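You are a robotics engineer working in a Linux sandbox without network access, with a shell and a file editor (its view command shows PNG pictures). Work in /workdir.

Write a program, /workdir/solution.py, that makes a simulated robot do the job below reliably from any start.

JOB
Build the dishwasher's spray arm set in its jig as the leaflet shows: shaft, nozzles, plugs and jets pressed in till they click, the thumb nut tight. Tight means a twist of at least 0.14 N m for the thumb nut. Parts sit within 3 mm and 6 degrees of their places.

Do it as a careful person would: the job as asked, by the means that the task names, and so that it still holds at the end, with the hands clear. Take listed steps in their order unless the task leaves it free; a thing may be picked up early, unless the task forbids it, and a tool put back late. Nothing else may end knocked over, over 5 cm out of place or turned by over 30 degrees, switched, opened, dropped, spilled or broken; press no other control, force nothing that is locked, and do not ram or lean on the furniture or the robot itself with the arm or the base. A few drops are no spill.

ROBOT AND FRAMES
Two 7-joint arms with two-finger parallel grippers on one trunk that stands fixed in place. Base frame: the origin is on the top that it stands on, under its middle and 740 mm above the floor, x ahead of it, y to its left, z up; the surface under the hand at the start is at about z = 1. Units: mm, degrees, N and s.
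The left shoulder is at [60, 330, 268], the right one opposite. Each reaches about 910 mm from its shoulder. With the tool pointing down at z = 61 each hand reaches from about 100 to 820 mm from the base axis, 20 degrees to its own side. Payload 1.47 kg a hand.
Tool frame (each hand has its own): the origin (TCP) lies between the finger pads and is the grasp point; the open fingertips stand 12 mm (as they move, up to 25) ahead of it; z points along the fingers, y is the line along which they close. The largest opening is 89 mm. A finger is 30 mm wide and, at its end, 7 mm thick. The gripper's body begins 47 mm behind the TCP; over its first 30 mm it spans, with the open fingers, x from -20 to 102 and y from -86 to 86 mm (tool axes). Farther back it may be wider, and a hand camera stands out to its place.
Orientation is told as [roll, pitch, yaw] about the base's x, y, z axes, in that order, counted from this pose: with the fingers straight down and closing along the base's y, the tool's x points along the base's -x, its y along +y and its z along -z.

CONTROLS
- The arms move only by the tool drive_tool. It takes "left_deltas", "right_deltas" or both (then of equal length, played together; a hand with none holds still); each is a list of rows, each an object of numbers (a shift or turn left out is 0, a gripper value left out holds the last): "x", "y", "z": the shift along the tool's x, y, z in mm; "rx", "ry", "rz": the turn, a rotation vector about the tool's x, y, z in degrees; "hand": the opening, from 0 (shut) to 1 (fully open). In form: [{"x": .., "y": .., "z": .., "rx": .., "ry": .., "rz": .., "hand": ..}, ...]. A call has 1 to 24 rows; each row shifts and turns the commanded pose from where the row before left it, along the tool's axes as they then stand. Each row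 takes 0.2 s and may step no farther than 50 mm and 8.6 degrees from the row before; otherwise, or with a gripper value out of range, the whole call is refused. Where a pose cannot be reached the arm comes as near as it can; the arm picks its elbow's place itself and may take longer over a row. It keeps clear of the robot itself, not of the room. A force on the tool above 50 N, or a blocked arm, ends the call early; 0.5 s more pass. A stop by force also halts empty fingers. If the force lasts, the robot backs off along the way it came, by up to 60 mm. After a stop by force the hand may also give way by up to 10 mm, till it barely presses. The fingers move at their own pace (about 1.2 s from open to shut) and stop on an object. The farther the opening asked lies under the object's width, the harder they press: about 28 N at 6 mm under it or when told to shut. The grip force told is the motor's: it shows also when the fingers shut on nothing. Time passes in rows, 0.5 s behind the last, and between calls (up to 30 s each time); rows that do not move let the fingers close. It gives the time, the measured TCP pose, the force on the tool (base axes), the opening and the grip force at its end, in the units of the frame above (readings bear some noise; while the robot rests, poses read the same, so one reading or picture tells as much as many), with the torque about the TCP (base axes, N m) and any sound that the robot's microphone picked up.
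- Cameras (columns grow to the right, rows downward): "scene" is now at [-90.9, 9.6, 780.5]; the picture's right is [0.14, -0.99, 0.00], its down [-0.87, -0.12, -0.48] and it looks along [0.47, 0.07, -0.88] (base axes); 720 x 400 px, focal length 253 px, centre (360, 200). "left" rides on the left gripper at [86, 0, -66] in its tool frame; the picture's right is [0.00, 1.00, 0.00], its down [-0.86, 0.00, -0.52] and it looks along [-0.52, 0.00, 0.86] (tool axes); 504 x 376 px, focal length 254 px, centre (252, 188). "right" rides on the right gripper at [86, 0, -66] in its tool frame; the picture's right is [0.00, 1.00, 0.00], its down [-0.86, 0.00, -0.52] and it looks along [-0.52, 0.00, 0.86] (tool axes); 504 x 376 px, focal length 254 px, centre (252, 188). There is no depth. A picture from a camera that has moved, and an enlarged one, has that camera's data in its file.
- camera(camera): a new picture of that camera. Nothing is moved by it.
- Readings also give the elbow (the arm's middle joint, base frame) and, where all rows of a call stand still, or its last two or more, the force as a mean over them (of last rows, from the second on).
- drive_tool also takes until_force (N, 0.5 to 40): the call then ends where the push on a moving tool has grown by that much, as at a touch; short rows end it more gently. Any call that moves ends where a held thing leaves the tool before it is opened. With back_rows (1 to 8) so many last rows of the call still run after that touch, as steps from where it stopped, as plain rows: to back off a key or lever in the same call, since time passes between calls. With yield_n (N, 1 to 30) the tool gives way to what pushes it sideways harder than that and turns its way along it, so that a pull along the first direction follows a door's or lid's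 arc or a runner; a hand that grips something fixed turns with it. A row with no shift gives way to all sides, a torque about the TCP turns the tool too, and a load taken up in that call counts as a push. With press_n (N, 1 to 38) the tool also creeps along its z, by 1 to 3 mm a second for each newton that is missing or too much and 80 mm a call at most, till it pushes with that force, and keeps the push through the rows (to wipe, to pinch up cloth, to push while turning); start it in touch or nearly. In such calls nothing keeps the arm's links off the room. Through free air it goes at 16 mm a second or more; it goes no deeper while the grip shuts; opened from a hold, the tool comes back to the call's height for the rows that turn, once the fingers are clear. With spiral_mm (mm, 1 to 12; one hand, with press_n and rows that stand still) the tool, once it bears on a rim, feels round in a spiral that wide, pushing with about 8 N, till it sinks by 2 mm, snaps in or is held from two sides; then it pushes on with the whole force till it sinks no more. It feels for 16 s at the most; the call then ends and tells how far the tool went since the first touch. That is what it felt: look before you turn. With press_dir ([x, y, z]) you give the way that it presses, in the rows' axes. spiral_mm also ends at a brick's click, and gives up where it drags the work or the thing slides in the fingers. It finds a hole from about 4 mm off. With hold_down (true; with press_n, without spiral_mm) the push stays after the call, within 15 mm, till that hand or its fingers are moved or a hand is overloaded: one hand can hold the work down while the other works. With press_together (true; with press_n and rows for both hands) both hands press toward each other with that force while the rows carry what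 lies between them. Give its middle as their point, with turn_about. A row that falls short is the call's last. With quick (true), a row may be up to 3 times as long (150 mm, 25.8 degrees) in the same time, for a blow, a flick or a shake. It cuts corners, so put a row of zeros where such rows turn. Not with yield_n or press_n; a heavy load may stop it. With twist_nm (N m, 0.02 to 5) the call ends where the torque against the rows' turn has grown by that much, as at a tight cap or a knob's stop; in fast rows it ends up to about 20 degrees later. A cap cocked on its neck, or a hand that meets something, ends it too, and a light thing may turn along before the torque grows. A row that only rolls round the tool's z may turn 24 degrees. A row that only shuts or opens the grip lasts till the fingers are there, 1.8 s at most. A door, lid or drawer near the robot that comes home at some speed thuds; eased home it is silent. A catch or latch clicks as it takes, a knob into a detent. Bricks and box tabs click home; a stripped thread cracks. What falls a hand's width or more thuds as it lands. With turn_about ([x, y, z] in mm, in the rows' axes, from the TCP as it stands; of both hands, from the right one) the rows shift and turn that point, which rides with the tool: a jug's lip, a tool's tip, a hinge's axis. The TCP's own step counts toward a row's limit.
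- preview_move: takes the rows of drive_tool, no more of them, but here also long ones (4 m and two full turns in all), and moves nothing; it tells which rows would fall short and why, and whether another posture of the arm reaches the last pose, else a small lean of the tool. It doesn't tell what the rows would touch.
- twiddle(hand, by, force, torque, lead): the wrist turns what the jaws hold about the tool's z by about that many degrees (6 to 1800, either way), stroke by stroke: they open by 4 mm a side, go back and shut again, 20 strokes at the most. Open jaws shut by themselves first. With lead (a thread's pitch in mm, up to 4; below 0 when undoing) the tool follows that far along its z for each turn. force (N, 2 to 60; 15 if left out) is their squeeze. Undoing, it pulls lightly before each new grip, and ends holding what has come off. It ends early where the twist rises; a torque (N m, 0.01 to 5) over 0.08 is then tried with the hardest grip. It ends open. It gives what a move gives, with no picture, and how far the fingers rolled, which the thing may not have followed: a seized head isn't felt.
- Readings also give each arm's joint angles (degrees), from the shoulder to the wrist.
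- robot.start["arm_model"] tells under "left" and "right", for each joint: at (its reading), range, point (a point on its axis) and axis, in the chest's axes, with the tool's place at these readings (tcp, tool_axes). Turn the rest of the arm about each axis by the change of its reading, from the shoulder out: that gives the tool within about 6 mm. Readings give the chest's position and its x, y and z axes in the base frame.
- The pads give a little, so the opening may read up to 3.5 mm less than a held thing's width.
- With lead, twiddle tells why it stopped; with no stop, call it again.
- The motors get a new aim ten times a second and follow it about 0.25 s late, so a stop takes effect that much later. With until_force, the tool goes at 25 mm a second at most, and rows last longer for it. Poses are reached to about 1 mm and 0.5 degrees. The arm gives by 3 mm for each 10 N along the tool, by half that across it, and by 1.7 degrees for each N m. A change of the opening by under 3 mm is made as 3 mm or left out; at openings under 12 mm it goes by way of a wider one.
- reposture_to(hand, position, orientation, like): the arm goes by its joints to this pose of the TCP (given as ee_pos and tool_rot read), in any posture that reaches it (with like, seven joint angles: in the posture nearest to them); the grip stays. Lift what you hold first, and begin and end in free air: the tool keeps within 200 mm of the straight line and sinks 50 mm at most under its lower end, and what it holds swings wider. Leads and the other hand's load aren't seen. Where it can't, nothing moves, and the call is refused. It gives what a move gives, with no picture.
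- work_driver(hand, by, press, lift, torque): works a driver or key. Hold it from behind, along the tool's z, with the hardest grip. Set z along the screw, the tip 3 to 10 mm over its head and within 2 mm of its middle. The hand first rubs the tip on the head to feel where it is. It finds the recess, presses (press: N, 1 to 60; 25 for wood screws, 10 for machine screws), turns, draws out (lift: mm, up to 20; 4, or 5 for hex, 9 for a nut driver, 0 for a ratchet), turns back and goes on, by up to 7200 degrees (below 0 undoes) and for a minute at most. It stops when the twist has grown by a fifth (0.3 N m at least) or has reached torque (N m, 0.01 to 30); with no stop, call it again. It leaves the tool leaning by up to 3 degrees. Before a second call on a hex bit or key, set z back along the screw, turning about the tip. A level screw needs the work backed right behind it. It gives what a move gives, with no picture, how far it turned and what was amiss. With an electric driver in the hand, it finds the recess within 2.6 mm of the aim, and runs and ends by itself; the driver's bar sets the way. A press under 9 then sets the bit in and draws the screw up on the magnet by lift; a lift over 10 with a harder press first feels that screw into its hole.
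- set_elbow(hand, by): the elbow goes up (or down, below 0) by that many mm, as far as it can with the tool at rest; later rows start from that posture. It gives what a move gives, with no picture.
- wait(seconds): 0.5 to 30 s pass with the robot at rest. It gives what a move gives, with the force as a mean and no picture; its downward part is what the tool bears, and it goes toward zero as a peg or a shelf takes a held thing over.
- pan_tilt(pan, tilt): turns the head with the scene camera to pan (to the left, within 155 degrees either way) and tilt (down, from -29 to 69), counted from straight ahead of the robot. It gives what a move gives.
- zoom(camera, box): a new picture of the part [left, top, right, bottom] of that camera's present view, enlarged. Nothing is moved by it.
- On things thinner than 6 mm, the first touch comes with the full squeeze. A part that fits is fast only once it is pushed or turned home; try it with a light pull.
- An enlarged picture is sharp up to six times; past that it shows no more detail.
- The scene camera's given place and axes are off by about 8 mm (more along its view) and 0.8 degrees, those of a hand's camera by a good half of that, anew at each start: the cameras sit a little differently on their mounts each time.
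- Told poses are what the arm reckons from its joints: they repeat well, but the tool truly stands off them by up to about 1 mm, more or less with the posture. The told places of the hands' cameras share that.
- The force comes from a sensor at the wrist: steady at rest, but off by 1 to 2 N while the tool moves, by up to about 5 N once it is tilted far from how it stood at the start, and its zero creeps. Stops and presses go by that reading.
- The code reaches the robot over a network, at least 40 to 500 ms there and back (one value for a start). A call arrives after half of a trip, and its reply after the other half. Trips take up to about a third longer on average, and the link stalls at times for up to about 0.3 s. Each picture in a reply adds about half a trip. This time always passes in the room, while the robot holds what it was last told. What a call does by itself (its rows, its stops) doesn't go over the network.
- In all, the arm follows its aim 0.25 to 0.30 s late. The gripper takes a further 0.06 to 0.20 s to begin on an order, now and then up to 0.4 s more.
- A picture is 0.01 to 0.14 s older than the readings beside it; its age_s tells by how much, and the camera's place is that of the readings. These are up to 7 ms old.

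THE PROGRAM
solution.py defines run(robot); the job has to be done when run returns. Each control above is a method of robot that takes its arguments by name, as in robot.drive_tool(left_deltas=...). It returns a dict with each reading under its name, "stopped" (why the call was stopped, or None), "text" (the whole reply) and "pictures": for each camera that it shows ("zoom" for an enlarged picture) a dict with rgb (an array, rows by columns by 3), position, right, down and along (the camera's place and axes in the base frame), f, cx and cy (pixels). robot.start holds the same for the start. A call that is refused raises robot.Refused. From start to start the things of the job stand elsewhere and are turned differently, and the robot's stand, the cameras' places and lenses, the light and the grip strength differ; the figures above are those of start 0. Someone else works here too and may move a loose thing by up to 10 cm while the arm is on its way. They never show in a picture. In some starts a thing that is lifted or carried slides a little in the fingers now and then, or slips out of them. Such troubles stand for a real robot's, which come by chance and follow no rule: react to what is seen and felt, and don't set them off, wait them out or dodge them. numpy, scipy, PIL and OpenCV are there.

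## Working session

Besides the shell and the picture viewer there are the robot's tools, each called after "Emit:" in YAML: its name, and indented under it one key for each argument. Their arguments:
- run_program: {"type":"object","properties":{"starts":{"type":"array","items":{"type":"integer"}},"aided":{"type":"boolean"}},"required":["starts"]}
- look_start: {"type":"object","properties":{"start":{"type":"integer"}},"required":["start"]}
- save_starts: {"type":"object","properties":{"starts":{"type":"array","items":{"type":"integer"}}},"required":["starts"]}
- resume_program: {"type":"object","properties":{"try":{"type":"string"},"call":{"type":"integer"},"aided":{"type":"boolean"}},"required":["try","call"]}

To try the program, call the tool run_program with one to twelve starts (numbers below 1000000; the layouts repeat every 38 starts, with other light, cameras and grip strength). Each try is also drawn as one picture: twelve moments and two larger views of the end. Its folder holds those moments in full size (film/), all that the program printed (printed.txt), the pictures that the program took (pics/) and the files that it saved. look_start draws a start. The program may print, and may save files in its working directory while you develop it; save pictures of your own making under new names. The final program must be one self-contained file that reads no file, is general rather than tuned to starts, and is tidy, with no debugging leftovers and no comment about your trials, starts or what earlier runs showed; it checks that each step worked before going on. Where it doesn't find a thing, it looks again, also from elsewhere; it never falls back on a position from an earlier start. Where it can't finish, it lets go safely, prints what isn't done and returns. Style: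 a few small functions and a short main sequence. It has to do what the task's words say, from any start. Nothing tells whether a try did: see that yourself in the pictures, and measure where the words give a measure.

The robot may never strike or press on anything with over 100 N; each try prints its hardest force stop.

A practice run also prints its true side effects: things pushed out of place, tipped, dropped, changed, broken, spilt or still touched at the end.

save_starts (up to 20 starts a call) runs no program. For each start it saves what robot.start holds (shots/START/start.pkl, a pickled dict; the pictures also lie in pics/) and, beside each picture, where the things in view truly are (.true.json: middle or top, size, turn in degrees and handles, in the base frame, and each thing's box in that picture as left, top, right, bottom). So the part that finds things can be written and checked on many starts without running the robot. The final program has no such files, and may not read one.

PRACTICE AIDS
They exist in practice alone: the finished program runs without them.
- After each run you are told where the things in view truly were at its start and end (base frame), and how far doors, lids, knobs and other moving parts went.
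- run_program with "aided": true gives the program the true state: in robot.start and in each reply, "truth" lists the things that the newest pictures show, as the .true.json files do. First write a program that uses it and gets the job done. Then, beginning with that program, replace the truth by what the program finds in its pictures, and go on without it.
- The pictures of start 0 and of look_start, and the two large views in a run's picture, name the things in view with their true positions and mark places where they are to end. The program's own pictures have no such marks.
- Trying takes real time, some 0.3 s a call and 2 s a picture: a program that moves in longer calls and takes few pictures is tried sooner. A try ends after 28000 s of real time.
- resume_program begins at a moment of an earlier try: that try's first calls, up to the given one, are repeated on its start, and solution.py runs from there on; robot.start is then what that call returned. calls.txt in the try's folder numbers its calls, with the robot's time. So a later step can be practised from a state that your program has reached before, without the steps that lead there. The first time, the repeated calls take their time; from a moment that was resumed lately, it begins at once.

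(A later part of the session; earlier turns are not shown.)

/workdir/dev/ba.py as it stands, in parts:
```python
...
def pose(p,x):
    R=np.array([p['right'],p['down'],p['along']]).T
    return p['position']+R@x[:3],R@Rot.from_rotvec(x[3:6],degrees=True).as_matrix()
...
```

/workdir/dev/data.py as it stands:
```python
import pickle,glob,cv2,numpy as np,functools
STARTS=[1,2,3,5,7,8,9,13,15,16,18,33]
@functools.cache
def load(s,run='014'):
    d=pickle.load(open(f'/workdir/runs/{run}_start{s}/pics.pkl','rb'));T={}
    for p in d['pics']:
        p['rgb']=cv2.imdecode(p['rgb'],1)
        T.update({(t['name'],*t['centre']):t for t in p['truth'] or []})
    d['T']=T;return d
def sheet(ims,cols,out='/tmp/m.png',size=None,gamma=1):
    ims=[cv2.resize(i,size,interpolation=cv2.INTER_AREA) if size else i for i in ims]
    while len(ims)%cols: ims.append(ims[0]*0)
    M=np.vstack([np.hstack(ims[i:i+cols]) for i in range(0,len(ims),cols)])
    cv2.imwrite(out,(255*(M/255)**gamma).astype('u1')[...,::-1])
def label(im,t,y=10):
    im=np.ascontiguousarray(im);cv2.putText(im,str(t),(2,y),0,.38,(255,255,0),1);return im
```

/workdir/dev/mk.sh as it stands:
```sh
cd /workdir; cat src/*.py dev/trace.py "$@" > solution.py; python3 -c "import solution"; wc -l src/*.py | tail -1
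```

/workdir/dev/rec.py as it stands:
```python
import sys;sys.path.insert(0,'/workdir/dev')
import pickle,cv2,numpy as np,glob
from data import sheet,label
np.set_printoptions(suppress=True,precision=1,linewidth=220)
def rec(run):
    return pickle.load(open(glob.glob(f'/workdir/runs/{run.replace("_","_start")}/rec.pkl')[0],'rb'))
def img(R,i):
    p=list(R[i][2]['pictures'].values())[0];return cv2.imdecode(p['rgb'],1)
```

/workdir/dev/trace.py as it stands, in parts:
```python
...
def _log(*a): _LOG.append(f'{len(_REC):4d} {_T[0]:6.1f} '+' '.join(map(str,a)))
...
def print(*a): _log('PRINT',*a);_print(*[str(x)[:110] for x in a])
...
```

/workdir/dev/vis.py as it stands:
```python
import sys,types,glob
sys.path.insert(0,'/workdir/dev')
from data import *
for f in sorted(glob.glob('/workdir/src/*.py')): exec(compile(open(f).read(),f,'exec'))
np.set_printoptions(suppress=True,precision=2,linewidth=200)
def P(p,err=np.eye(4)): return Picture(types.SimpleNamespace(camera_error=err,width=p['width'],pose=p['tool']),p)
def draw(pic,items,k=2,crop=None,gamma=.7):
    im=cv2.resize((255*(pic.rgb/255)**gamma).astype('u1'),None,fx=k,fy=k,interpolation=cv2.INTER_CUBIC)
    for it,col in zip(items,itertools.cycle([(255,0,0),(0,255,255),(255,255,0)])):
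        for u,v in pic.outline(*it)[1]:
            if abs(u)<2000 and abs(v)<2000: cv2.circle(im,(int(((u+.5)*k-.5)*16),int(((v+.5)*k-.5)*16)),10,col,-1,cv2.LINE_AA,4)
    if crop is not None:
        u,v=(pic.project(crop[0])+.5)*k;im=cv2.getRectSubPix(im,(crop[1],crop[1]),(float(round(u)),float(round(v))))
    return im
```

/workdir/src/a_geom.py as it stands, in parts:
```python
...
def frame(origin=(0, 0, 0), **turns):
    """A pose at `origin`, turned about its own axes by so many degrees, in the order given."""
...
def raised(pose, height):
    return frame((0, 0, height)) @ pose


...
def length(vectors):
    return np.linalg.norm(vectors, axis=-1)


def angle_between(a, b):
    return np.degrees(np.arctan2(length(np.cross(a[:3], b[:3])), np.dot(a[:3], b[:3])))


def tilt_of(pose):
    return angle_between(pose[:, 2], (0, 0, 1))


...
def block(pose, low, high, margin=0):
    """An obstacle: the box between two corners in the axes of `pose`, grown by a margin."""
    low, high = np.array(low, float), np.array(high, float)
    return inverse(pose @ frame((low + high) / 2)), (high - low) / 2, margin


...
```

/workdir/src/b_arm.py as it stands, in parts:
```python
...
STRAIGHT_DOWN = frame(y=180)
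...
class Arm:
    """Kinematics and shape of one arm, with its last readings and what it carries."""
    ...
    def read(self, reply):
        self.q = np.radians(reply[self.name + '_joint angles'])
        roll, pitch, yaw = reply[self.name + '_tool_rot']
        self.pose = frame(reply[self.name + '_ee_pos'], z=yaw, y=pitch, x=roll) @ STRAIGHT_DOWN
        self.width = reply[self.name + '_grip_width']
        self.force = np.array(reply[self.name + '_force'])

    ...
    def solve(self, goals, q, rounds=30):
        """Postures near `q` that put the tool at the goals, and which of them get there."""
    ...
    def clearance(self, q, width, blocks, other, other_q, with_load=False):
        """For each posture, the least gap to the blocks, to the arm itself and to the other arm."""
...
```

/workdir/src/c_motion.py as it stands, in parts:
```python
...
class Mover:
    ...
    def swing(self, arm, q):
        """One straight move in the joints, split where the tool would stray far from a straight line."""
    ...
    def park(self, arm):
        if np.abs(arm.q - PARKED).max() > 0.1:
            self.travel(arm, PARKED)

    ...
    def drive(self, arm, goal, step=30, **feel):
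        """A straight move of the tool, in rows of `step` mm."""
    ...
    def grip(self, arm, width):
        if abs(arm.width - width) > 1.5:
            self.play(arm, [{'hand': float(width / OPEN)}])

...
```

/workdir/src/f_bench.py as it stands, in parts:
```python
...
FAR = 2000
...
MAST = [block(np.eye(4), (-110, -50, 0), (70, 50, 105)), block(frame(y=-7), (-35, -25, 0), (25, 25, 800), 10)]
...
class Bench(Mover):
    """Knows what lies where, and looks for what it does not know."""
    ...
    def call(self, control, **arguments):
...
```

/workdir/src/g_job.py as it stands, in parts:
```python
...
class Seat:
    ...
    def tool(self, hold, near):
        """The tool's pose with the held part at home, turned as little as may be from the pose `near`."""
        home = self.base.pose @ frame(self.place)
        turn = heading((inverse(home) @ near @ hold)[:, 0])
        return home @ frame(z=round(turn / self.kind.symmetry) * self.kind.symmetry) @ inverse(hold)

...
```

```bash
cd /workdir && cat > /tmp/r2.py <<'E'
import sys;sys.path.insert(0,'/workdir/dev')
from rec import *
from vis import *
np.set_printoptions(precision=0)
rows=[]
for run in sys.argv[1:]:
    st,R=rec(run);A={h:Arm(h,st) for h in('left','right')};seen=set()
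    for i,(n,k,r) in enumerate(R):
        if n=='reposture_to':
            a=A[k['hand']];o=A['left' if a.name=='right' else 'right'];q=np.radians(k['like']);Q=np.linspace(a.q,q,21);P_=a.tool(Q)[:,:3,3]
            g=a.clearance(Q,a.width,MAST,o,o.q);dev=length(P_-np.linspace(P_[0],P_[-1],21)).max();sag=min(P_[0,2],P_[-1,2])-P_[:,2].min()
            bad=isinstance(r,str);err=0 if bad else np.abs(np.array(r[a.name+'_joint angles'])-k['like']).max()
            key=(tuple(a.q),tuple(np.round(np.array(k['like'])/15)))
            if (bad or err>8 or abs(k['like'][5])<22 or g[-1]<12) and key not in seen: print(run,i,'REF' if bad else 'ok ',np.degrees(a.q),np.array(k['like']),f'gap {g[0]:.0f} {g.min():.0f} {g[-1]:.0f} dev {dev:.0f} sag {sag:.0f} err {err:.0f}')
            seen.add(key)
        if not isinstance(r,str) and 'left_ee_pos' in r:
            for a in A.values(): a.read(r)
E
python3 /tmp/r2.py 017_0 017_2 017_4 017_18 017_1 017_13
```

```text
017_0 47 ok  [ 21.   7.  -2. 102.  16.  72. -28.] [-22.   0.  -1. 128. -10.  22.  15.] gap 84 84 85 dev 57 sag 0 err 23
017_0 177 ok  [ 48.   8.   3. 124.  -1.  49.  -9.] [ 16.  -2.   3. 109.  -3.  76. -10.] gap 89 82 82 dev 27 sag 0 err 15
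017_0 260 ok  [ -0.   9.  -2. 130.   0.  42. 147.] [ 36.  -2.   7. 135.   0.  48. 132.] gap 89 89 89 dev 36 sag 0 err 13
017_0 270 ok  [ 22.  -3.  20. 135.   1.  50. 132.] [ 36. -15. -18. 146.  74.   3.  31.] gap 89 77 77 dev 80 sag 0 err 0
017_0 278 REF [ 48. -29. -56. 157. 146. -45. -70.] [ 35. -24. -29. 155.  73.   1. -40.] gap 36 36 76 dev 85 sag 0 err 0
017_0 279 REF [ 48. -29. -56. 157. 146. -45. -70.] [ 33. -24. -28. 155.  73.   1. -25.] gap 36 36 76 dev 85 sag 0 err 0
017_0 281 REF [ 48. -29. -56. 157. 146. -45. -70.] [ 32. -24. -26. 155.  74.   1. -11.] gap 36 36 76 dev 84 sag 0 err 0
017_0 283 REF [ 48. -29. -56. 157. 146. -45. -70.] [ 39. -25. -33. 155.  71.   1. -38.] gap 36 36 76 dev 86 sag 0 err 0
017_0 284 REF [ 48. -29. -56. 157. 146. -45. -70.] [ 24. -25. -18. 155.  78.   1. -14.] gap 36 36 76 dev 82 sag 0 err 0
017_0 286 REF [ 48. -29. -56. 157. 146. -45. -70.] [ 52. -20. -29. 156.  73.  -5. -37.] gap 36 36 72 dev 101 sag 0 err 0
017_0 287 REF [ 48. -29. -56. 157. 146. -45. -70.] [ 52. -20. -29. 156.  73.  -5. -52.] gap 36 36 72 dev 101 sag 0 err 0
017_0 288 REF [ 48. -29. -56. 157. 146. -45. -70.] [ 51. -20. -27. 156.  73.  -5. -22.] gap 36 36 72 dev 101 sag 0 err 0
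017_0 289 REF [ 48. -29. -56. 157. 146. -45. -70.] [ 55. -20. -31. 156.  72.  -5. -67.] gap 36 36 72 dev 101 sag 0 err 0
017_0 290 REF [ 48. -29. -56. 157. 146. -45. -70.] [ 56. -20. -33. 156.  72.  -5. -81.] gap 36 36 72 dev 101 sag 1 err 0
017_0 291 REF [ 48. -29. -56. 157. 146. -45. -70.] [ 58. -19. -30. 141.  73.   9. -63.] gap 36 36 80 dev 141 sag 0 err 0
017_0 293 REF [ 48. -29. -56. 157. 146. -45. -70.] [ 47. -20. -23. 156.  74.  -5.   7.] gap 36 36 72 dev 101 sag 0 err 0
017_0 318 ok  [ 48. -29. -56. 157. 146. -45. -70.] [ 36. -29. -42. 144. 109.  -0. -52.] gap 36 36 75 dev 49 sag 0 err 4
017_2 68 ok  [-53. -12.  -3. 135.  36.  45. -80.] [ 27. -27. -15. 145.  98. -10. -72.] gap 89 69 69 dev 94 sag 0 err 5
017_2 78 REF [106. -41. -25. 155. 162. -64. -64.] [ 53. -34. -12. 155.  81.  -5. -31.] gap 14 14 72 dev 62 sag 3 err 0
017_2 79 REF [106. -41. -25. 155. 162. -64. -64.] [ 50. -34.  -9. 155.  82.  -5. -33.] gap 14 14 72 dev 62 sag 2 err 0
017_2 80 REF [106. -41. -25. 155. 162. -64. -64.] [ 49. -34.  -9. 154.  83.  -5.  12.] gap 14 14 72 dev 62 sag 2 err 0
017_2 81 REF [106. -41. -25. 155. 162. -64. -64.] [ 58. -37. -17. 150.  78.   2. -74.] gap 14 14 76 dev 75 sag 2 err 0
017_2 82 REF [106. -41. -25. 155. 162. -64. -64.] [ 65. -38. -23. 150.  75.   3.  19.] gap 14 14 77 dev 77 sag 2 err 0
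017_2 83 REF [106. -41. -25. 155. 162. -64. -64.] [ 30. -39.   9. 154.  95.  -2.   2.] gap 14 14 74 dev 61 sag 1 err 0
017_2 84 REF [106. -41. -25. 155. 162. -64. -64.] [ 76. -42. -31. 149.  68.   5. -65.] gap 14 14 78 dev 86 sag 2 err 0
017_2 85 REF [106. -41. -25. 155. 162. -64. -64.] [ 90. -53. -43. 152.  54.   9. -99.] gap 14 14 80 dev 105 sag 2 err 0
017_2 86 REF [106. -41. -25. 155. 162. -64. -64.] [ 73. -19. -13. 141.  81.  -6. -27.] gap 14 14 71 dev 63 sag 0 err 0
017_2 87 REF [106. -41. -25. 155. 162. -64. -64.] [ 73. -19. -13. 141.  81.  -7. -42.] gap 14 14 71 dev 62 sag 0 err 0
017_2 89 REF [106. -41. -25. 155. 162. -64. -64.] [ 72. -19. -12. 141.  81.  -6. -12.] gap 14 14 71 dev 63 sag 0 err 0
017_2 90 REF [106. -41. -25. 155. 162. -64. -64.] [  75.  -19.  -15.  140.   81.   -6. -102.] gap 14 14 71 dev 62 sag 1 err 0
017_2 91 REF [106. -41. -25. 155. 162. -64. -64.] [ 69. -19.  -8. 141.  81.  -6. -87.] gap 14 14 71 dev 64 sag 0 err 0
017_2 92 REF [106. -41. -25. 155. 162. -64. -64.] [ 78. -19. -17. 140.  81.  -6.  18.] gap 14 14 71 dev 61 sag 1 err 0
017_2 93 REF [106. -41. -25. 155. 162. -64. -64.] [ 66. -19.  -5. 140.  80.  -6.   4.] gap 14 14 71 dev 66 sag 0 err 0
017_2 118 REF [106. -41. -25. 155. 162. -64. -64.] [ 53. -35. -12. 130.  81.  36. -32.] gap 14 14 88 dev 133 sag 0 err 0
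017_4 38 ok  [ 88.  10.   1. 105. -27.  82. 127.] [ 66.  -4. -29.  93. -36.  97. 113.] gap 12 12 70 dev 68 sag 0 err 10
017_4 170 ok  [-9. 20. -1. 89.  1. 71. 80.] [19.  2.  0. 97. -0. 87. 93.] gap 84 77 77 dev 24 sag 0 err 11
017_4 236 ok  [ 27. -26.  -1. 140.   0.  66. -33.] [ 22. -27. -19. 152.  77.  12. -46.] gap 86 81 81 dev 92 sag 0 err 1
017_4 246 REF [  1. -39. -27. 153. 162. -53. -29.] [-19. -33. -30. 169. 156. -43. -12.] gap 27 5 5 dev 11 sag 0 err 0
017_4 247 ok  [  1. -39. -27. 153. 162. -53. -29.] [  0. -43. -41. 171. 144. -50. -67.] gap 27 5 5 dev 9 sag 0 err 1
017_4 254 REF [  1. -45. -41. 171. 144. -52. -67.] [ 21. -24. -20. 153.  72.  -2. -27.] gap 4 4 74 dev 139 sag 0 err 0
017_4 255 REF [  1. -45. -41. 171. 144. -52. -67.] [ 22. -24. -21. 153.  72.  -2. -42.] gap 4 4 74 dev 139 sag 0 err 0
017_4 256 REF [  1. -45. -41. 171. 144. -52. -67.] [ 21. -24. -19. 153.  72.  -2. -12.] gap 4 4 74 dev 140 sag 0 err 0
017_4 257 REF [  1. -45. -41. 171. 144. -52. -67.] [ 20. -24. -19. 153.  72.  -2.   3.] gap 4 4 74 dev 140 sag 0 err 0
017_4 258 REF [  1. -45. -41. 171. 144. -52. -67.] [ 24. -24. -23. 153.  72.  -2. -87.] gap 4 4 74 dev 138 sag 0 err 0
017_4 259 REF [  1. -45. -41. 171. 144. -52. -67.] [ 26. -24. -25. 153.  72.  -2. -57.] gap 4 4 74 dev 138 sag 0 err 0
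017_4 260 REF [  1. -45. -41. 171. 144. -52. -67.] [ 28. -24. -27. 153.  72.  -2. -72.] gap 4 4 74 dev 137 sag 0 err 0
017_4 261 REF [  1. -45. -41. 171. 144. -52. -67.] [  31.  -24.  -30.  153.   72.   -2. -102.] gap 4 4 74 dev 136 sag 0 err 0
017_4 263 REF [ 17. -35. -31. 158. 108. -23. -48.] [ 33. -24. -20. 145.  72.   6. -31.] gap 58 58 79 dev 50 sag 0 err 0
017_4 264 REF [ 17. -35. -31. 158. 108. -23. -48.] [ 42. -19. -16. 138.  54.  20. -21.] gap 58 58 85 dev 103 sag 0 err 0
017_4 265 REF [ 17. -35. -31. 158. 108. -23. -48.] [ 42. -19. -16. 138.  54.  21. -36.] gap 58 58 85 dev 103 sag 0 err 0
017_4 266 REF [ 17. -35. -31. 158. 108. -23. -48.] [ 44. -19. -18. 138.  54.  21. -66.] gap 58 58 85 dev 103 sag 0 err 0
017_4 267 REF [ 17. -35. -31. 158. 108. -23. -48.] [ 45. -19. -19. 138.  54.  21. -96.] gap 58 58 85 dev 103 sag 0 err 0
017_4 269 REF [ 26. -41. -35. 150. 118. -35. -61.] [ 39. -28. -17. 154.  59.   1. -19.] gap 47 47 75 dev 79 sag 0 err 0
017_4 270 REF [ 26. -41. -35. 150. 118. -35. -61.] [ 41. -22. -13. 134.  59.  15. -88.] gap 47 47 83 dev 118 sag 0 err 0
017_4 271 REF [ 26. -41. -35. 150. 118. -35. -61.] [ 36. -28. -14. 154.  61.   1. -35.] gap 47 47 75 dev 79 sag 0 err 0
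017_4 272 REF [ 26. -41. -35. 150. 118. -35. -61.] [ 46. -22. -18. 134.  59.  15. -28.] gap 47 47 83 dev 117 sag 0 err 0
017_4 274 REF [ 26. -41. -35. 150. 118. -35. -61.] [ 47. -22. -18. 134.  59.  15. -43.] gap 47 47 83 dev 117 sag 0 err 0
017_4 275 REF [ 26. -41. -35. 150. 118. -35. -61.] [ 48. -22. -20. 134.  59.  15. -73.] gap 47 47 83 dev 116 sag 0 err 0
017_4 276 REF [ 26. -41. -35. 150. 118. -35. -61.] [  49.  -22.  -21.  134.   59.   15. -103.] gap 47 47 83 dev 116 sag 0 err 0
017_4 288 REF [ 26. -41. -35. 150. 118. -35. -61.] [ 13. -35. -18. 127.  59.  50. -30.] gap 47 47 89 dev 125 sag 0 err 0
017_18 22 ok  [   1.   -5.   -6.  122.   23.   81. -133.] [  40.   -3.    7.  121.   32.   72. -116.] gap 80 80 84 dev 45 sag 0 err 13
017_18 49 ok  [  5.  -4.   6.  97.   7.  70. -24.] [-31.   3.  -0. 125.   1.  21.  -2.] gap 84 84 85 dev 58 sag 0 err 15
017_18 153 ok  [-12. -30. -10. 136.  83.  47. -16.] [-20. -29. -14. 152. 125.   3. -25.] gap 89 77 77 dev 55 sag 0 err 3
017_18 154 REF [-23. -29. -12. 153. 124.   4. -23.] [-28. -29. -18. 168. 166. -41. -33.] gap 77 2 2 dev 62 sag 0 err 0
017_18 155 ok  [-23. -29. -12. 153. 124.   4. -23.] [-52. -29.   2. 160. -22. -18.   3.] gap 77 62 62 dev 87 sag 0 err 7
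017_18 156 REF [-50. -29.   2. 161. -16. -18.  -2.] [ -81.  -29.   17.  168. -168.  -41.   29.] gap 62 2 2 dev 129 sag 0 err 0
017_18 158 ok  [-17. -38. -21. 166.  64. -36. -37.] [ 12. -45. -41. 172. 143. -52. -70.] gap 46 2 2 dev 57 sag 0 err 1
017_18 165 REF [ 14. -40. -46. 174. 139. -44. -67.] [ 30. -19. -23. 152.  69.   2. -41.] gap 5 5 76 dev 129 sag 0 err 0
017_18 167 REF [ 14. -40. -46. 174. 139. -44. -67.] [ 31. -19. -24. 152.  69.   2. -56.] gap 5 5 76 dev 129 sag 0 err 0
017_18 168 REF [ 14. -40. -46. 174. 139. -44. -67.] [ 28. -19. -21. 152.  69.   2.   4.] gap 5 5 77 dev 130 sag 0 err 0
017_18 169 REF [ 14. -40. -46. 174. 139. -44. -67.] [ 29. -19. -22. 152.  69.   2. -26.] gap 5 5 76 dev 130 sag 0 err 0
017_18 170 REF [ 14. -40. -46. 174. 139. -44. -67.] [ 24. -19. -17. 152.  69.   2. -86.] gap 5 5 76 dev 132 sag 0 err 0
017_18 172 REF [ 14. -40. -46. 174. 139. -44. -67.] [ 25. -19. -18. 152.  69.   2. -11.] gap 5 5 77 dev 132 sag 0 err 0
017_18 173 REF [ 14. -40. -46. 174. 139. -44. -67.] [ 34. -34. -23. 158.  69.  11. -29.] gap 5 5 81 dev 142 sag 0 err 0
017_18 174 REF [ 14. -40. -46. 174. 139. -44. -67.] [ 34. -34. -22. 158.  70.  12. -14.] gap 5 5 81 dev 142 sag 0 err 0
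017_18 175 REF [ 14. -40. -46. 174. 139. -44. -67.] [ 35. -34. -24. 158.  69.  11. -43.] gap 5 5 81 dev 142 sag 0 err 0
017_18 176 REF [ 14. -40. -46. 174. 139. -44. -67.] [ 31. -34. -20. 158.  71.  12.  -0.] gap 5 5 81 dev 141 sag 0 err 0
017_18 177 REF [ 14. -40. -46. 174. 139. -44. -67.] [ 38. -34. -26. 158.  68.  12. -72.] gap 5 5 81 dev 144 sag 0 err 0
017_18 178 REF [ 14. -40. -46. 174. 139. -44. -67.] [  26.  -35.  -16.  158.   73.   12. -107.] gap 5 5 81 dev 139 sag 0 err 0
017_18 179 REF [ 14. -40. -46. 174. 139. -44. -67.] [ 41. -34. -29. 158.  66.  12. -41.] gap 5 5 81 dev 145 sag 0 err 0
017_18 180 REF [ 14. -40. -46. 174. 139. -44. -67.] [ 38. -27. -23. 152.  69.  10. -40.] gap 5 5 81 dev 153 sag 0 err 0
017_18 205 ok  [ 14. -40. -46. 174. 139. -44. -67.] [ 11. -37. -34. 157. 104.   1. -50.] gap 5 5 76 dev 51 sag 0 err 4
017_1 31 ok  [  32.  -10.    9.  128.   32.   75. -121.] [-28.  -5.   1. 133.  -4.  20.   6.] gap 82 82 85 dev 123 sag 27 err 6
017_1 38 ok  [-22.  -5.  -5. 133.  -5.  21.   6.] [  8.  -5.   3. 124.   5.  19.  19.] gap 85 84 84 dev 34 sag 0 err 10
017_1 86 ok  [ 16. -30.   1. 143.   1.  66.   3.] [ 48.   8.  -1. 106.  -1.  66. -28.] gap 86 86 86 dev 32 sag 0 err 8
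017_13 116 ok  [ 58.  -4.   6. 129.   1.  38.  -6.] [ 86. -16.  -5. 144.   9.  21. -17.] gap 89 35 35 dev 8 sag 0 err 3
017_13 260 REF [ 38.  11.   0.  84.   7. 102.  36.] [79. 52. -2. 63. 14. 68. 72.] gap 67 15 15 dev 62 sag 0 err 0
017_13 261 REF [ 38.  11.   0.  84.   7. 102.  36.] [70. 52. 12. 63.  2. 68. 77.] gap 67 15 15 dev 62 sag 0 err 0
017_13 262 REF [ 38.  11.   0.  84.   7. 102.  36.] [63. 54. 24. 63. -9. 68. 82.] gap 67 15 15 dev 61 sag 0 err 0
```

```bash
cd /workdir && cat > /tmp/x1.py <<'E'

def _run(robot):
    b=Bench(robot);L,R=b.arms;b.unknown=[block(np.eye(4),(150,-FAR,0),(FAR,FAR,100))]
    b.park(R);b.park(L)
    def to(q,tag=''):
        T=L.tool(np.radians([q]))[0];an=Rotation.from_matrix((T@STRAIGHT_DOWN)[:3,:3]).as_euler('xyz',degrees=True)
        try: r=b.call('reposture_to',hand='left',position=T[:3,3].tolist(),orientation=an.tolist(),like=list(map(float,q)));ok=True
        except robot.Refused: ok=False
        _log('TO',tag,q,T[:3,3],an,'tilt',round(180-tilt_of(T)),ok,np.degrees(L.q));return ok
    F=[48,-29,-56,157,146,-45,-70]
    to([36,-29,-42,144,109,0,-52]);to(F)
    for mode in('open','held'):
        if mode=='held':
            b.grip(L,30);P=L.pose.copy();G=P.copy();G[:3,3]=(231,411,37);b.drive(L,G);b.grip(L,0);b.drive(L,P)
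        for q in([35,-24,-29,155,73,1,-40],[75,-24,-29,155,73,1,-40],[35,-29,-29,145,73,1,-40],[35,-35,-29,135,73,1,-40],[35,-24,-29,155,90,-10,-40],[35,-24,-29,155,50,15,-40],[20,-20,0,152,0,47,-10],[20,-30,0,140,0,70,-10],[0,-30,0,105,0,135,0]):
            if to(q,mode):
                if not to(F,'back'): to([36,-29,-42,144,109,0,-52],'via');to(F,'back')
E
sh dev/mk.sh /tmp/x1.py; python3 - <<'E'
import sys;sys.path.insert(0,'/workdir/dev')
from rec import *
st,R=rec('017_0');print(R[278][1],R[318][1],R[270][1],sep='\n')
E
```

```text
 1250 total
{'hand': 'left', 'position': [503.51352668968525, 326.6980410549359, 216.43799946345752], 'orientation': [40.27848757550901, 28.916977576747193, -139.66492502309694], 'like': [34.62987419880554, -24.465009856066754, -28.698307227066916, 154.69650214765124, 72.94758691002936, 1.0086600400671184, -39.85495770224107]}
{'hand': 'left', 'position': [522.7433664926459, 428.3846537535617, 269.3919444742962], 'orientation': [59.62708333247895, 9.627011991759911, -104.09190806046122], 'like': [36.075, -28.874999999999996, -42.37500000000001, 143.77499999999998, 109.42500000000001, -0.30000000000000043, -52.425000000000004]}
{'hand': 'left', 'position': [540.8670009843739, 238.9273526723192, 238.90791086238465], 'orientation': [45.83505454340551, -17.188628547319347, -99.50011387748525], 'like': [35.50139364785526, -15.03104037619374, -18.43957054374064, 145.75919112165624, 73.59525998121445, 2.8368710952210763, 30.984614365815663]}
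```

Emit:
run_program:
  starts: [0]
  aided: true

```text
start 0: the program ran to its end; ended at 81 s after 35 calls; force stops 0; side effects: arm jig was pushed out of place; arm nozzle is still touched; picture: runs/018_start0/film.png
truly, at the start (base frame, mm): seal ring middle [529.0, -311.0, 6.0], turned 58.0 degrees; bearing bush middle [518.0, 10.0, 7.0], turned 95.0 degrees; bearing bush middle [251.0, -132.0, 7.0], turned 85.0 degrees; spacer sleeve middle [159.0, -113.0, 12.0], turned -77.0 degrees; wash arm middle [274.0, 103.0, 12.0], turned -88.0 degrees; rinse arm middle [461.0, 132.0, 10.0], turned -94.0 degrees; arm shaft middle [494.0, -186.0, 64.0], turned 48.0 degrees; flush plug middle [498.0, 498.0, 13.0], turned -82.0 degrees; flush plug middle [541.0, 553.0, 13.0], turned 170.0 degrees; wash nozzle middle [303.0, 355.0, 13.0], turned -81.0 degrees; wash nozzle middle [518.0, 351.0, 13.0], turned 98.0 degrees; wash nozzle middle [305.0, 521.0, 13.0], turned -53.0 degrees; wash nozzle middle [603.0, 411.0, 11.0], turned 142.0 degrees; rinse jet middle [440.0, -124.0, 13.0], turned 57.0 degrees; rinse jet middle [399.0, -172.0, 13.0], turned -16.0 degrees; rinse jet middle [548.0, -122.0, 11.0], turned 82.0 degrees
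truly, at the end (base frame, mm): seal ring middle [529.0, -311.0, 6.0], turned 58.0 degrees; bearing bush middle [518.0, 10.0, 7.0], turned 95.0 degrees; bearing bush middle [251.0, -132.0, 7.0], turned 85.0 degrees; spacer sleeve middle [159.0, -113.0, 12.0], turned -77.0 degrees; wash arm middle [274.0, 103.0, 12.0], turned -88.0 degrees; rinse arm middle [461.0, 132.0, 10.0], turned -94.0 degrees; arm shaft middle [494.0, -186.0, 64.0], turned 48.0 degrees; flush plug middle [498.0, 498.0, 13.0], turned -82.0 degrees; flush plug middle [541.0, 553.0, 13.0], turned 170.0 degrees; wash nozzle middle [303.0, 355.0, 13.0], turned -81.0 degrees; wash nozzle middle [518.0, 351.0, 13.0], turned 98.0 degrees; wash nozzle middle [305.0, 521.0, 13.0], turned -53.0 degrees; wash nozzle middle [603.0, 411.0, 11.0], turned 142.0 degrees; rinse jet middle [440.0, -124.0, 13.0], turned 57.0 degrees; rinse jet middle [548.0, -122.0, 11.0], turned 82.0 degrees; thumb nut middle [117.0, -4.0, 9.0], turned -114.0 degrees
real 72 cpu 0 calls 35
```

```bash
cd /workdir && grep -v REFUSED runs/018_start0/log.txt | cut -c1-220
```

```text
   3   11.3 TO  [36, -29, -42, 144, 109, 0, -52] [523.  424.9 270.1] [  59.8    9.6 -104.6] tilt 60 True [ 30.8 -27.3 -37.6 145.  107.    2.6 -48.3]
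   4   13.5 TO  [48, -29, -56, 157, 146, -45, -70] [231.7 407.7  97.1] [  0.6  -0.4 -90.9] tilt 1 True [ 48.2 -29.7 -55.8 157.5 145.1 -45.2 -68.9]
   5   15.9 TO open [35, -24, -29, 155, 73, 1, -40] [501.2 325.9 210.3] [  39.5   28.5 -140.2] tilt 47 True [ 35.3 -23.8 -29.3 154.8  74.    1.  -40.6]
   6   18.4 TO back [48, -29, -56, 157, 146, -45, -70] [231.7 407.7  97.1] [  0.6  -0.4 -90.9] tilt 1 True [ 48.3 -29.7 -55.6 157.4 145.1 -45.3 -68.8]
   7   20.9 TO open [75, -24, -29, 155, 73, 1, -40] [395.3  43.2 210.3] [ 39.5  28.5 179.8] tilt 47 True [ 74.3 -23.9 -28.4 155.2  71.2   1.2 -38. ]
   8   23.3 TO back [48, -29, -56, 157, 146, -45, -70] [231.7 407.7  97.1] [  0.6  -0.4 -90.9] tilt 1 True [ 48.3 -29.7 -56.3 157.2 145.3 -45.1 -69.5]
   9   25.9 TO open [35, -29, -29, 145, 73, 1, -40] [550.7 338.9 334.5] [  54.5   35.3 -130.1] tilt 62 True [ 34.7 -28.9 -28.6 145.1  72.7   0.8 -39.6]
  10   28.4 TO back [48, -29, -56, 157, 146, -45, -70] [231.7 407.7  97.1] [  0.6  -0.4 -90.9] tilt 1 True [ 48.3 -29.7 -55.9 157.4 145.1 -45.3 -68.6]
  11   30.9 TO open [35, -35, -29, 135, 73, 1, -40] [564.7 369.3 474.6] [  73.2   39.  -116.1] tilt 77 True [ 34.8 -35.  -28.8 135.1  72.4   0.9 -39.1]
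  12   33.4 TO back [48, -29, -56, 157, 146, -45, -70] [231.7 407.7  97.1] [  0.6  -0.4 -90.9] tilt 1 True [ 48.1 -29.8 -56.  157.4 145.2 -45.1 -69.1]
  13   35.6 TO open [35, -24, -29, 155, 90, -10, -40] [480.6 377.  198.1] [  40.2   23.4 -120.4] tilt 45 True [ 34.7 -23.9 -28.8 155.   90.2  -9.8 -40.2]
  14   37.8 TO back [48, -29, -56, 157, 146, -45, -70] [231.7 407.7  97.1] [  0.6  -0.4 -90.9] tilt 1 True [ 48.3 -30.1 -56.2 157.5 145.  -45.2 -69.1]
  15   40.8 TO open [35, -24, -29, 155, 50, 15, -40] [489.2 263.5 205.1] [  30.8   31.4 -170.3] tilt 43 True [ 33.7 -23.6 -27.8 154.9  50.8  15.5 -40.6]
  16   43.7 TO back [48, -29, -56, 157, 146, -45, -70] [231.7 407.7  97.1] [  0.6  -0.4 -90.9] tilt 1 True [ 48.3 -29.5 -56.  157.3 145.3 -45.1 -69. ]
  17   48.6 TO open [20, -20, 0, 152, 0, 47, -10] [375.5 215.3 144.2] [ -0.2   1.  150. ] tilt 1 True [ 18.7 -19.9   1.2 151.9   0.8  47.1 -10.8]
  18   52.5 TO back [48, -29, -56, 157, 146, -45, -70] [231.7 407.7  97.1] [  0.6  -0.4 -90.9] tilt 1 True [ 48.7 -29.7 -56.  157.3 145.2 -45.4 -68.5]
  19   56.6 TO open [20, -30, 0, 140, 0, 70, -10] [363.7 219.5 256.8] [ -0.   0. 150.] tilt 0 True [ 19.1 -30.    0.5 140.    0.5  70.1 -10.7]
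  20   60.6 TO back [48, -29, -56, 157, 146, -45, -70] [231.7 407.7  97.1] [  0.6  -0.4 -90.9] tilt 1 True [ 48.6 -29.6 -56.5 157.1 145.3 -45.3 -69.2]
  21   66.7 TO open [0, -30, 0, 105, 0, 135, 0] [212.  330.1 459.7] [   0.  -30. -180.] tilt 30 True [  0.  -30.   -0.1 105.1   0.1 135.1   0. ]
  22   71.6 TO back [48, -29, -56, 157, 146, -45, -70] [231.7 407.7  97.1] [  0.6  -0.4 -90.9] tilt 1 True [ 48.7 -29.4 -56.5 157.  145.5 -45.3 -69.5]
  23   73.5       drive l  [231.8 408.3  97.2] [  0.4  -0.4 -91. ] F [-0.1  0.1  0. ] w 30.0 
  25   76.7       drive l  [230.8 410.7  36.7] [  0.4  -0.4 -91. ] F [ 0.1  0.1 -0.1] w 16.0 
  27   78.2 TO held [35, -24, -29, 155, 73, 1, -40] [501.2 325.9 210.3] [  39.5   28.5 -140.2] tilt 47 False [ 48.5 -29.6 -56.4 157.  145.5 -45.5 -69.5]
  28   78.2 TO held [75, -24, -29, 155, 73, 1, -40] [395.3  43.2 210.3] [ 39.5  28.5 179.8] tilt 47 False [ 48.5 -29.6 -56.4 157.  145.5 -45.5 -69.5]
  29   78.2 TO held [35, -29, -29, 145, 73, 1, -40] [550.7 338.9 334.5] [  54.5   35.3 -130.1] tilt 62 False [ 48.5 -29.6 -56.4 157.  145.5 -45.5 -69.5]
  30   78.2 TO held [35, -35, -29, 135, 73, 1, -40] [564.7 369.3 474.6] [  73.2   39.  -116.1] tilt 77 False [ 48.5 -29.6 -56.4 157.  145.5 -45.5 -69.5]
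  31   78.2 TO held [35, -24, -29, 155, 90, -10, -40] [480.6 377.  198.1] [  40.2   23.4 -120.4] tilt 45 False [ 48.5 -29.6 -56.4 157.  145.5 -45.5 -69.5]
  32   78.2 TO held [35, -24, -29, 155, 50, 15, -40] [489.2 263.5 205.1] [  30.8   31.4 -170.3] tilt 43 False [ 48.5 -29.6 -56.4 157.  145.5 -45.5 -69.5]
  33   78.2 TO held [20, -20, 0, 152, 0, 47, -10] [375.5 215.3 144.2] [ -0.2   1.  150. ] tilt 1 False [ 48.5 -29.6 -56.4 157.  145.5 -45.5 -69.5]
  34   78.2 TO held [20, -30, 0, 140, 0, 70, -10] [363.7 219.5 256.8] [ -0.   0. 150.] tilt 0 False [ 48.5 -29.6 -56.4 157.  145.5 -45.5 -69.5]
  35   78.2 TO held [0, -30, 0, 105, 0, 135, 0] [212.  330.1 459.7] [   0.  -30. -180.] tilt 30 False [ 48.5 -29.6 -56.4 157.  145.5 -45.5 -69.5]
```

```bash
cd /workdir && cat > /tmp/x1.py <<'E'

def _run(robot):
    b=Bench(robot);L,R=b.arms;b.unknown=[block(np.eye(4),(150,-FAR,0),(FAR,FAR,100))]
    b.park(R);b.park(L)
    def to(q,tag=''):
        T=L.tool(np.radians([q]))[0];an=Rotation.from_matrix((T@STRAIGHT_DOWN)[:3,:3]).as_euler('xyz',degrees=True)
        try: r=b.call('reposture_to',hand='left',position=T[:3,3].tolist(),orientation=an.tolist(),like=list(map(float,q)));ok=True
        except robot.Refused: ok=False
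        if tag: _log('TO',tag,np.round(q),T[:3,3].round(),'tilt',round(180-tilt_of(T)),ok)
        return ok
    def ik(p,yaw,q0=None,pitch=0): 
        q,g=L.solve(frame(p,z=yaw,y=pitch,x=180),(L.q if q0 is None else np.radians(q0))[None]);assert g[0];return np.degrees(q[0])
    F=[48,-29,-56,157,146,-45,-70]
    to([36,-29,-42,144,109,0,-52]);to(F)
    b.grip(L,30);P=L.pose.copy();G=P.copy();G[:3,3]=(231,411,37);b.drive(L,G);b.grip(L,0);b.drive(L,raised(P,100));F=np.degrees(L.q);_log(F)
    def tries(F,qs,tag):
        for q in qs:
            if to(q,tag):
                if not to(F): _log('NOT BACK');return
    tries(F,([35,-24,-29,155,73,1,-40],[75,-24,-29,155,73,1,-40],[35,-35,-29,135,73,1,-40],[20,-30,0,140,0,70,-10]),'high')
    b.park(L)
    F=ik((370,130,230),0,[20,-30,0,140,0,70,-10]);b.swing(L,np.radians(F))
    tries(F,[ik((370,130,230),y) for y in(60,120,-120)]+[ik((370,130,230),0,pitch=y) for y in(-45,45,70)]+[ik(p,0) for p in((370,340,190),(370,340,160),(370,340,140),(500,130,230),(550,130,230),(250,130,90),(250,130,60))],'mid')
    F=ik((370,420,150),0);to(ik((370,420,230),0),'a');to(F,'b')
    tries(F,[ik((370,250,z),0) for z in (200,150,130,100)],'over fork')
E
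sh dev/mk.sh /tmp/x1.py
```

```text
 1250 total
```

Emit:
run_program:
  starts: [0]
  aided: true

```text
start 0: the program ran to its end; ended at 24 s after 14 calls; force stops 0; side effects: arm nozzle is still touched; picture: runs/019_start0/film.png
truly, at the start (base frame, mm): seal ring middle [529.0, -311.0, 6.0], turned 58.0 degrees; bearing bush middle [518.0, 10.0, 7.0], turned 95.0 degrees; bearing bush middle [251.0, -132.0, 7.0], turned 85.0 degrees; spacer sleeve middle [159.0, -113.0, 12.0], turned -77.0 degrees; wash arm middle [274.0, 103.0, 12.0], turned -88.0 degrees; rinse arm middle [461.0, 132.0, 10.0], turned -94.0 degrees; arm shaft middle [494.0, -186.0, 64.0], turned 48.0 degrees; flush plug middle [498.0, 498.0, 13.0], turned -82.0 degrees; flush plug middle [541.0, 553.0, 13.0], turned 170.0 degrees; wash nozzle middle [303.0, 355.0, 13.0], turned -81.0 degrees; wash nozzle middle [518.0, 351.0, 13.0], turned 98.0 degrees; wash nozzle middle [305.0, 521.0, 13.0], turned -53.0 degrees; wash nozzle middle [603.0, 411.0, 11.0], turned 142.0 degrees; rinse jet middle [440.0, -124.0, 13.0], turned 57.0 degrees; rinse jet middle [399.0, -172.0, 13.0], turned -16.0 degrees; rinse jet middle [548.0, -122.0, 11.0], turned 82.0 degrees
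truly, at the end (base frame, mm): seal ring middle [529.0, -311.0, 6.0], turned 58.0 degrees; bearing bush middle [518.0, 10.0, 7.0], turned 95.0 degrees; bearing bush middle [251.0, -132.0, 7.0], turned 85.0 degrees; spacer sleeve middle [159.0, -113.0, 12.0], turned -77.0 degrees; wash arm middle [274.0, 103.0, 12.0], turned -88.0 degrees; rinse arm middle [461.0, 132.0, 10.0], turned -94.0 degrees; arm shaft middle [494.0, -186.0, 64.0], turned 48.0 degrees; flush plug middle [498.0, 498.0, 13.0], turned -82.0 degrees; flush plug middle [541.0, 553.0, 13.0], turned 170.0 degrees; wash nozzle middle [303.0, 355.0, 13.0], turned -81.0 degrees; wash nozzle middle [518.0, 351.0, 13.0], turned 98.0 degrees; wash nozzle middle [305.0, 521.0, 13.0], turned -53.0 degrees; wash nozzle middle [603.0, 411.0, 11.0], turned 142.0 degrees; rinse jet middle [440.0, -124.0, 13.0], turned 57.0 degrees; rinse jet middle [548.0, -122.0, 11.0], turned 82.0 degrees; thumb nut middle [117.0, -4.0, 9.0], turned -114.0 degrees
~~~~~~~^^^^^^^^^^^^^^
  File "solution.py", line 332, in swing
    self.swing(arm, (arm.q + q) / 2)
    ~~~~~~~~~~^^^^^^^^^^^^^^^^^^^^^^
  File "solution.py", line 333, in swing
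    self.swing(arm, q)
    ~~~~~~~~~~^^^^^^^^
  File "solution.py", line 340, in swing
    raise NoWay(f'a move was refused: {refusal}') from None
<run_path>.NoWay: a move was refused: it found no way there; nothing moved

real 24 cpu 0 calls 14
```

```bash
cd /workdir && grep -v REFUSED runs/019_start0/log.txt | cut -c1-220
```

```text
   5   15.2       drive l  [231.9 407.9  96.9] [  0.6  -0.3 -90.9] F [-0.1  0.4 -0.2] w 30.0 
   7   18.1       drive l  [230.5 410.7  37.2] [  0.6  -0.3 -90.9] F [-0.5  0.4 -0.1] w 15.7 
   8   20.2 [ 43.7 -40.8 -42.9 148.  151.2 -66.5 -70.3]
   9   20.2 TO high [ 35 -24 -29 155  73   1 -40] [501. 326. 210.] tilt 47 False
  10   20.2 TO high [ 75 -24 -29 155  73   1 -40] [395.  43. 210.] tilt 47 False
  11   20.2 TO high [ 35 -35 -29 135  73   1 -40] [565. 369. 475.] tilt 77 False
  12   20.2 TO high [ 20 -30   0 140   0  70 -10] [364. 220. 257.] tilt 0 False
  14   23.6 Traceback (most recent call last):
  File "solution.py", line 1298, in run
    try: _run(_Proxy(robot))
         ~~~~^^^^^^^^^^^^^^^
  File "solution.py", line 1322, in _run
    b.park(L)
    ~~~~~~^^^
  File "solution.py", line 353, in park
    self.travel(arm, PARKED)
    ~~~~~~~~~~~^^^^^^^^^^^^^
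  File "solution.py", line 349, in travel
    self.swing(arm, posture)
    ~~~~~~~~~~^^^^^^^^^^^^^^
  File "solution.py", line 332, in swing
    self.swing(arm, (arm.q + q) / 2)
    ~~~~~~~~~~^^^^^^^^^^^^^^^^^^^^^^
  File "solution.py", line 333, in swing
    self.swing(arm, q)
    ~~~~~~~~~~^^^^^^^^
  File "solution.py", line 340, in swing
    raise NoWay(f'a move was refused: {refusal}') from None
<run_path>.NoWay: a move was refused: it found no way there; nothing moved
```

```bash
cd /workdir && cat > /tmp/r3.py <<'E'
import sys;sys.path.insert(0,'/workdir/dev')
from rec import *
from vis import *
from scipy.spatial.transform import Slerp
np.set_printoptions(precision=0)
rows=[]
for run in sys.argv[1:]:
    st,R=rec(run);A={h:Arm(h,st) for h in('left','right')};seen=set();last=st
    for i,(n,k,r) in enumerate(R):
        if n=='reposture_to' and last[k['hand']+'_grip_force']>10:
            a=A[k['hand']];q=np.radians(k['like']);Q=np.linspace(a.q,q,21);T=a.tool(Q);P_=T[:,:3,3];Ro=Rotation.from_matrix(T[:,:3,:3])
            od=np.degrees((Slerp([0,1],Ro[[0,-1]])(np.linspace(0,1,21)).inv()*Ro).magnitude().max());up=T[:,2,:3];ti=[angle_between(u,up[0]) for u in up]
            dev=length(P_-np.linspace(P_[0],P_[-1],21)).max();bad=isinstance(r,str)
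            key=(tuple(a.q),tuple(np.round(np.array(k['like'][:6])/25)))
            if key not in seen and (bad or ti[-1]>5 or od>4): print(run,i,'REF' if bad else 'ok ',np.array(k['like'])-np.degrees(a.q),P_[0],P_[-1],f'dev {dev:.0f} od {od:.1f} tilt {max(ti):.0f} {ti[-1]:.0f} rot {np.degrees((Ro[0].inv()*Ro[-1]).magnitude()):.0f}','' if bad else (np.array(r[a.name+'_joint angles'])-k['like'],round(r['time_s']-last['time_s'],1)))
            seen.add(key)
        if not isinstance(r,str) and 'left_ee_pos' in r:
            last=r
            for a in A.values(): a.read(r)
E
python3 /tmp/r3.py 017_0 017_2 017_4 017_18 017_1 017_13 019_0
```

```text
017_0 227 ok  [ -8.  -3.   0.   1. -45.  27. -96.] [128. 229.  90.] [250.  59.  85.] dev 20 od 10.0 tilt 10 0 rot 120 (array([-3., -0.,  3.,  0., -1.,  0.,  1.]), 4.4)
017_0 278 REF [-13.   4.  28.  -2. -73.  46.  30.] [230. 411.  97.] [504. 327. 216.] dev 85 od 12.6 tilt 48 48 rot 76 
017_0 283 REF [ -9.   4.  24.  -2. -75.  46.  32.] [230. 411.  97.] [504. 322. 211.] dev 86 od 12.7 tilt 48 48 rot 75 
017_0 318 ok  [-12.  -0.  14. -13. -36.  45.  17.] [230. 411.  97.] [523. 428. 269.] dev 49 od 5.4 tilt 60 60 rot 63 (array([-4.,  1.,  3.,  1., -2.,  2.,  4.]), 24.1)
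017_0 319 ok  [ -8.  -2.  11. -14. -34.  43.  14.] [523. 429. 269.] [542. 270. 473.] dev 41 od 5.4 tilt 23 23 rot 51 (array([ 0.,  0., -0., -0., -0.,  0., -0.]), 2.3)
017_0 320 ok  [-24.  -1.  28. -26. -73.  90.  35.] [542. 270. 472.] [212. 330. 460.] dev 96 od 24.5 tilt 92 92 rot 98 (array([ 0., -0., -0., -0., -0., -0.,  0.]), 2.9)
017_2 78 REF [-52.   7.  12.  -1. -81.  59.  32.] [129. 208. 190.] [443. 113. 310.] dev 62 od 16.6 tilt 59 59 rot 59 
017_2 81 REF [-48.   4.   8.  -5. -83.  66. -10.] [129. 208. 190.] [437.  74. 365.] dev 75 od 17.6 tilt 65 65 rot 85 
017_2 82 REF [-40.   3.   2.  -6. -87.  67.  83.] [129. 208. 190.] [431.  58. 364.] dev 77 od 21.2 tilt 66 66 rot 73 
017_2 83 REF [-75.   2.  34.  -2. -67.  62.  66.] [129. 208. 190.] [437. 133. 353.] dev 61 od 19.0 tilt 65 65 rot 72 
017_2 85 REF [ -16.  -12.  -19.   -3. -108.   73.  -35.] [129. 208. 190.] [370.   8. 385.] dev 105 od 17.2 tilt 75 75 rot 125 
017_2 86 REF [-32.  22.  12. -15. -81.  57.  37.] [129. 208. 190.] [391. -56. 327.] dev 63 od 17.5 tilt 58 58 rot 62 
017_2 88 REF [-33.  22.  13. -15. -81.  57.  37.] [129. 208. 190.] [391. -56. 328.] dev 63 od 17.5 tilt 58 58 rot 62 
017_2 118 REF [-53.   5.  12. -25. -81.  99.  32.] [129. 208. 190.] [372. -20. 556.] dev 133 od 28.6 tilt 86 84 rot 92 
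017_4 83 ok  [  5. -26. -17.  10.  -3.  22. -33.] [ 655. -153.  165.] [ 542. -298.  326.] dev 14 od 2.6 tilt 7 7 rot 23 (array([-0., -0.,  0.,  0., -0., -0., -0.]), 2.4)
017_4 84 ok  [ 32.  14.  19.   9.   2. -28.   4.] [ 542. -299.  326.] [371. 132. 165.] dev 63 od 1.9 tilt 7 7 rot 49 (array([-1., -0.,  1., -0., -0.,  0.,  0.]), 2.3)
017_4 170 ok  [ 28. -18.   1.   8.  -1.  16.  13.] [627. 424. 241.] [498. 176. 327.] dev 24 od 0.7 tilt 6 6 rot 18 (array([-11.,  -0.,  11.,   0.,  -0.,  -0.,   0.]), 1.6)
017_4 171 ok  [ 40.   6. -10.  25.   0. -37.  47.] [498. 176. 327.] [369. -37. 142.] dev 30 od 0.7 tilt 6 6 rot 18 (array([-2.,  0.,  2., -0., -0.,  0.,  0.]), 1.7)
017_4 254 REF [ 21.  22.  21. -18. -72.  50.  39.] [108. 438.  95.] [514. 387. 247.] dev 139 od 17.0 tilt 51 50 rot 87 
017_4 262 ok  [ 16.  11.  10. -13. -36.  29.  18.] [108. 438.  95.] [374. 525. 196.] dev 50 od 5.3 tilt 43 43 rot 54 (array([ 0.,  0., -0.,  0., -0., -0.,  1.]), 4.9)
017_4 263 REF [ 16.  10.  10. -13. -36.  30.  17.] [374. 525. 196.] [547. 261. 314.] dev 50 od 4.1 tilt 16 16 rot 57 
017_4 264 REF [ 25.  16.  15. -20. -54.  44.  27.] [374. 525. 196.] [513.  92. 322.] dev 103 od 8.8 tilt 16 12 rot 84 
017_4 269 REF [ 13.  13.  19.   4. -58.  36.  42.] [375. 524. 241.] [501. 206. 277.] dev 79 od 9.5 tilt 17 14 rot 63 
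017_4 270 REF [ 14.  19.  23. -16. -59.  50. -27.] [375. 524. 241.] [531.  93. 403.] dev 118 od 3.4 tilt 63 63 rot 133 
017_4 271 REF [ 10.  13.  21.   4. -57.  36.  26.] [375. 524. 241.] [500. 207. 280.] dev 79 od 8.2 tilt 23 23 rot 75 
017_4 288 REF [-13.   5.  18. -22. -59.  85.  30.] [375. 524. 241.] [500. 266. 530.] dev 125 od 20.2 tilt 40 31 rot 84 
017_18 165 REF [ 16.  20.  23. -22. -69.  46.  26.] [123. 427.  63.] [517. 320. 211.] dev 129 od 14.1 tilt 46 45 rot 92 
017_18 177 REF [ 24.   5.  20. -16. -71.  55.  -5.] [123. 427.  63.] [474. 232. 252.] dev 144 od 10.6 tilt 55 55 rot 131 
017_18 205 ok  [ -4.   2.  11. -17. -35.  45.  17.] [123. 427.  63.] [429. 514. 232.] dev 51 od 5.9 tilt 58 58 rot 62 (array([-3.,  1.,  2.,  1., -3.,  2.,  4.]), 33.2)
017_18 206 ok  [ -1.   2.   9. -18. -32.  43.  13.] [428. 514. 232.] [508. 343. 431.] dev 43 od 5.2 tilt 20 20 rot 53 (array([ 0., -0.,  0.,  0.,  0., -0.,  0.]), 2.3)
017_18 207 ok  [ -7.   5.  23. -35. -69.  90.  33.] [508. 342. 431.] [212. 330. 460.] dev 101 od 22.9 tilt 88 88 rot 97 (array([ 0., -0., -0., -0.,  0.,  0.,  0.]), 2.8)
017_1 266 ok  [ 55. -24.   2.  16. -16.  14.  47.] [440. 692.  90.] [460. 278. 179.] dev 57 od 4.3 tilt 20 20 rot 28 (array([-3., -0.,  3.,  0., -0.,  0.,  0.]), 3.6)
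017_1 267 ok  [ 58. -24.  -1.  16. -16.  14.  47.] [459. 278. 179.] [248. 113. 240.] dev 35 od 5.3 tilt 29 29 rot 33 (array([-2., -0.,  1.,  0.,  0., -0., -0.]), 1.8)
017_1 281 ok  [-15.  -9. -13. -60. -43.  88. 126.] [265. 145.  86.] [212. 330. 460.] dev 80 od 17.0 tilt 55 55 rot 127 (array([-0., -0.,  0.,  0.,  0.,  0.,  0.]), 5.1)
017_13 199 ok  [ 25. -25. -16.  -9.   9.  43.   2.] [564. 344.  97.] [446. 237. 321.] dev 20 od 2.5 tilt 15 15 rot 17 (array([-3.,  0.,  3.,  0.,  0.,  0., -0.]), 2.2)
017_13 200 ok  [ 40.  26.  14.  -1. -10. -34.   2.] [445. 237. 321.] [ 321. -137.  143.] dev 60 od 3.7 tilt 15 15 rot 55 (array([-2., -0.,  2.,  0., -1., -0.,  1.]), 2.3)
017_13 301 ok  [ 24. -18.  -6.  -5.   7.  18.  17.] [561. 428. 150.] [523. 250. 317.] dev 16 od 1.4 tilt 9 9 rot 9 (array([-1., -0.,  1.,  0.,  0., -0., -0.]), 2.0)
017_13 302 ok  [ 43.  12.   6.  15.  -7. -21. -10.] [523. 250. 317.] [321. -56. 142.] dev 47 od 1.1 tilt 9 9 rot 62 (array([-1.,  0.,  1., -0., -0., -0.,  0.]), 2.4)
019_0 8 REF [ -9.  17.  14.   7. -78.  68.  30.] [232. 408. 197.] [501. 326. 210.] dev 102 od 20.3 tilt 49 47 rot 75 
019_0 9 REF [ 31.  17.  14.   7. -78.  68.  30.] [232. 408. 197.] [395.  43. 210.] dev 160 od 22.1 tilt 49 47 rot 107 
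019_0 10 REF [ -9.   6.  14. -13. -78.  68.  30.] [232. 408. 197.] [565. 369. 475.] dev 111 od 17.4 tilt 77 77 rot 91 
019_0 11 REF [ -24.   11.   43.   -8. -151.  136.   60.] [232. 408. 197.] [364. 220. 257.] dev 300 od 69.6 tilt 70 1 rot 119 
019_0 12 ok  [-11.   3.  11. -11. -38.  50.  18.] [232. 408. 197.] [506. 457. 378.] dev 50 od 6.3 tilt 66 66 rot 67 (array([ 1., -0., -1., -0., -0., -1.,  0.]), 3.4)
019_0 13 REF [-12.   3.  11. -10. -37.  51.  17.] [506. 457. 379.] [532. 288. 578.] dev 50 od 7.5 tilt 29 29 rot 54 
```

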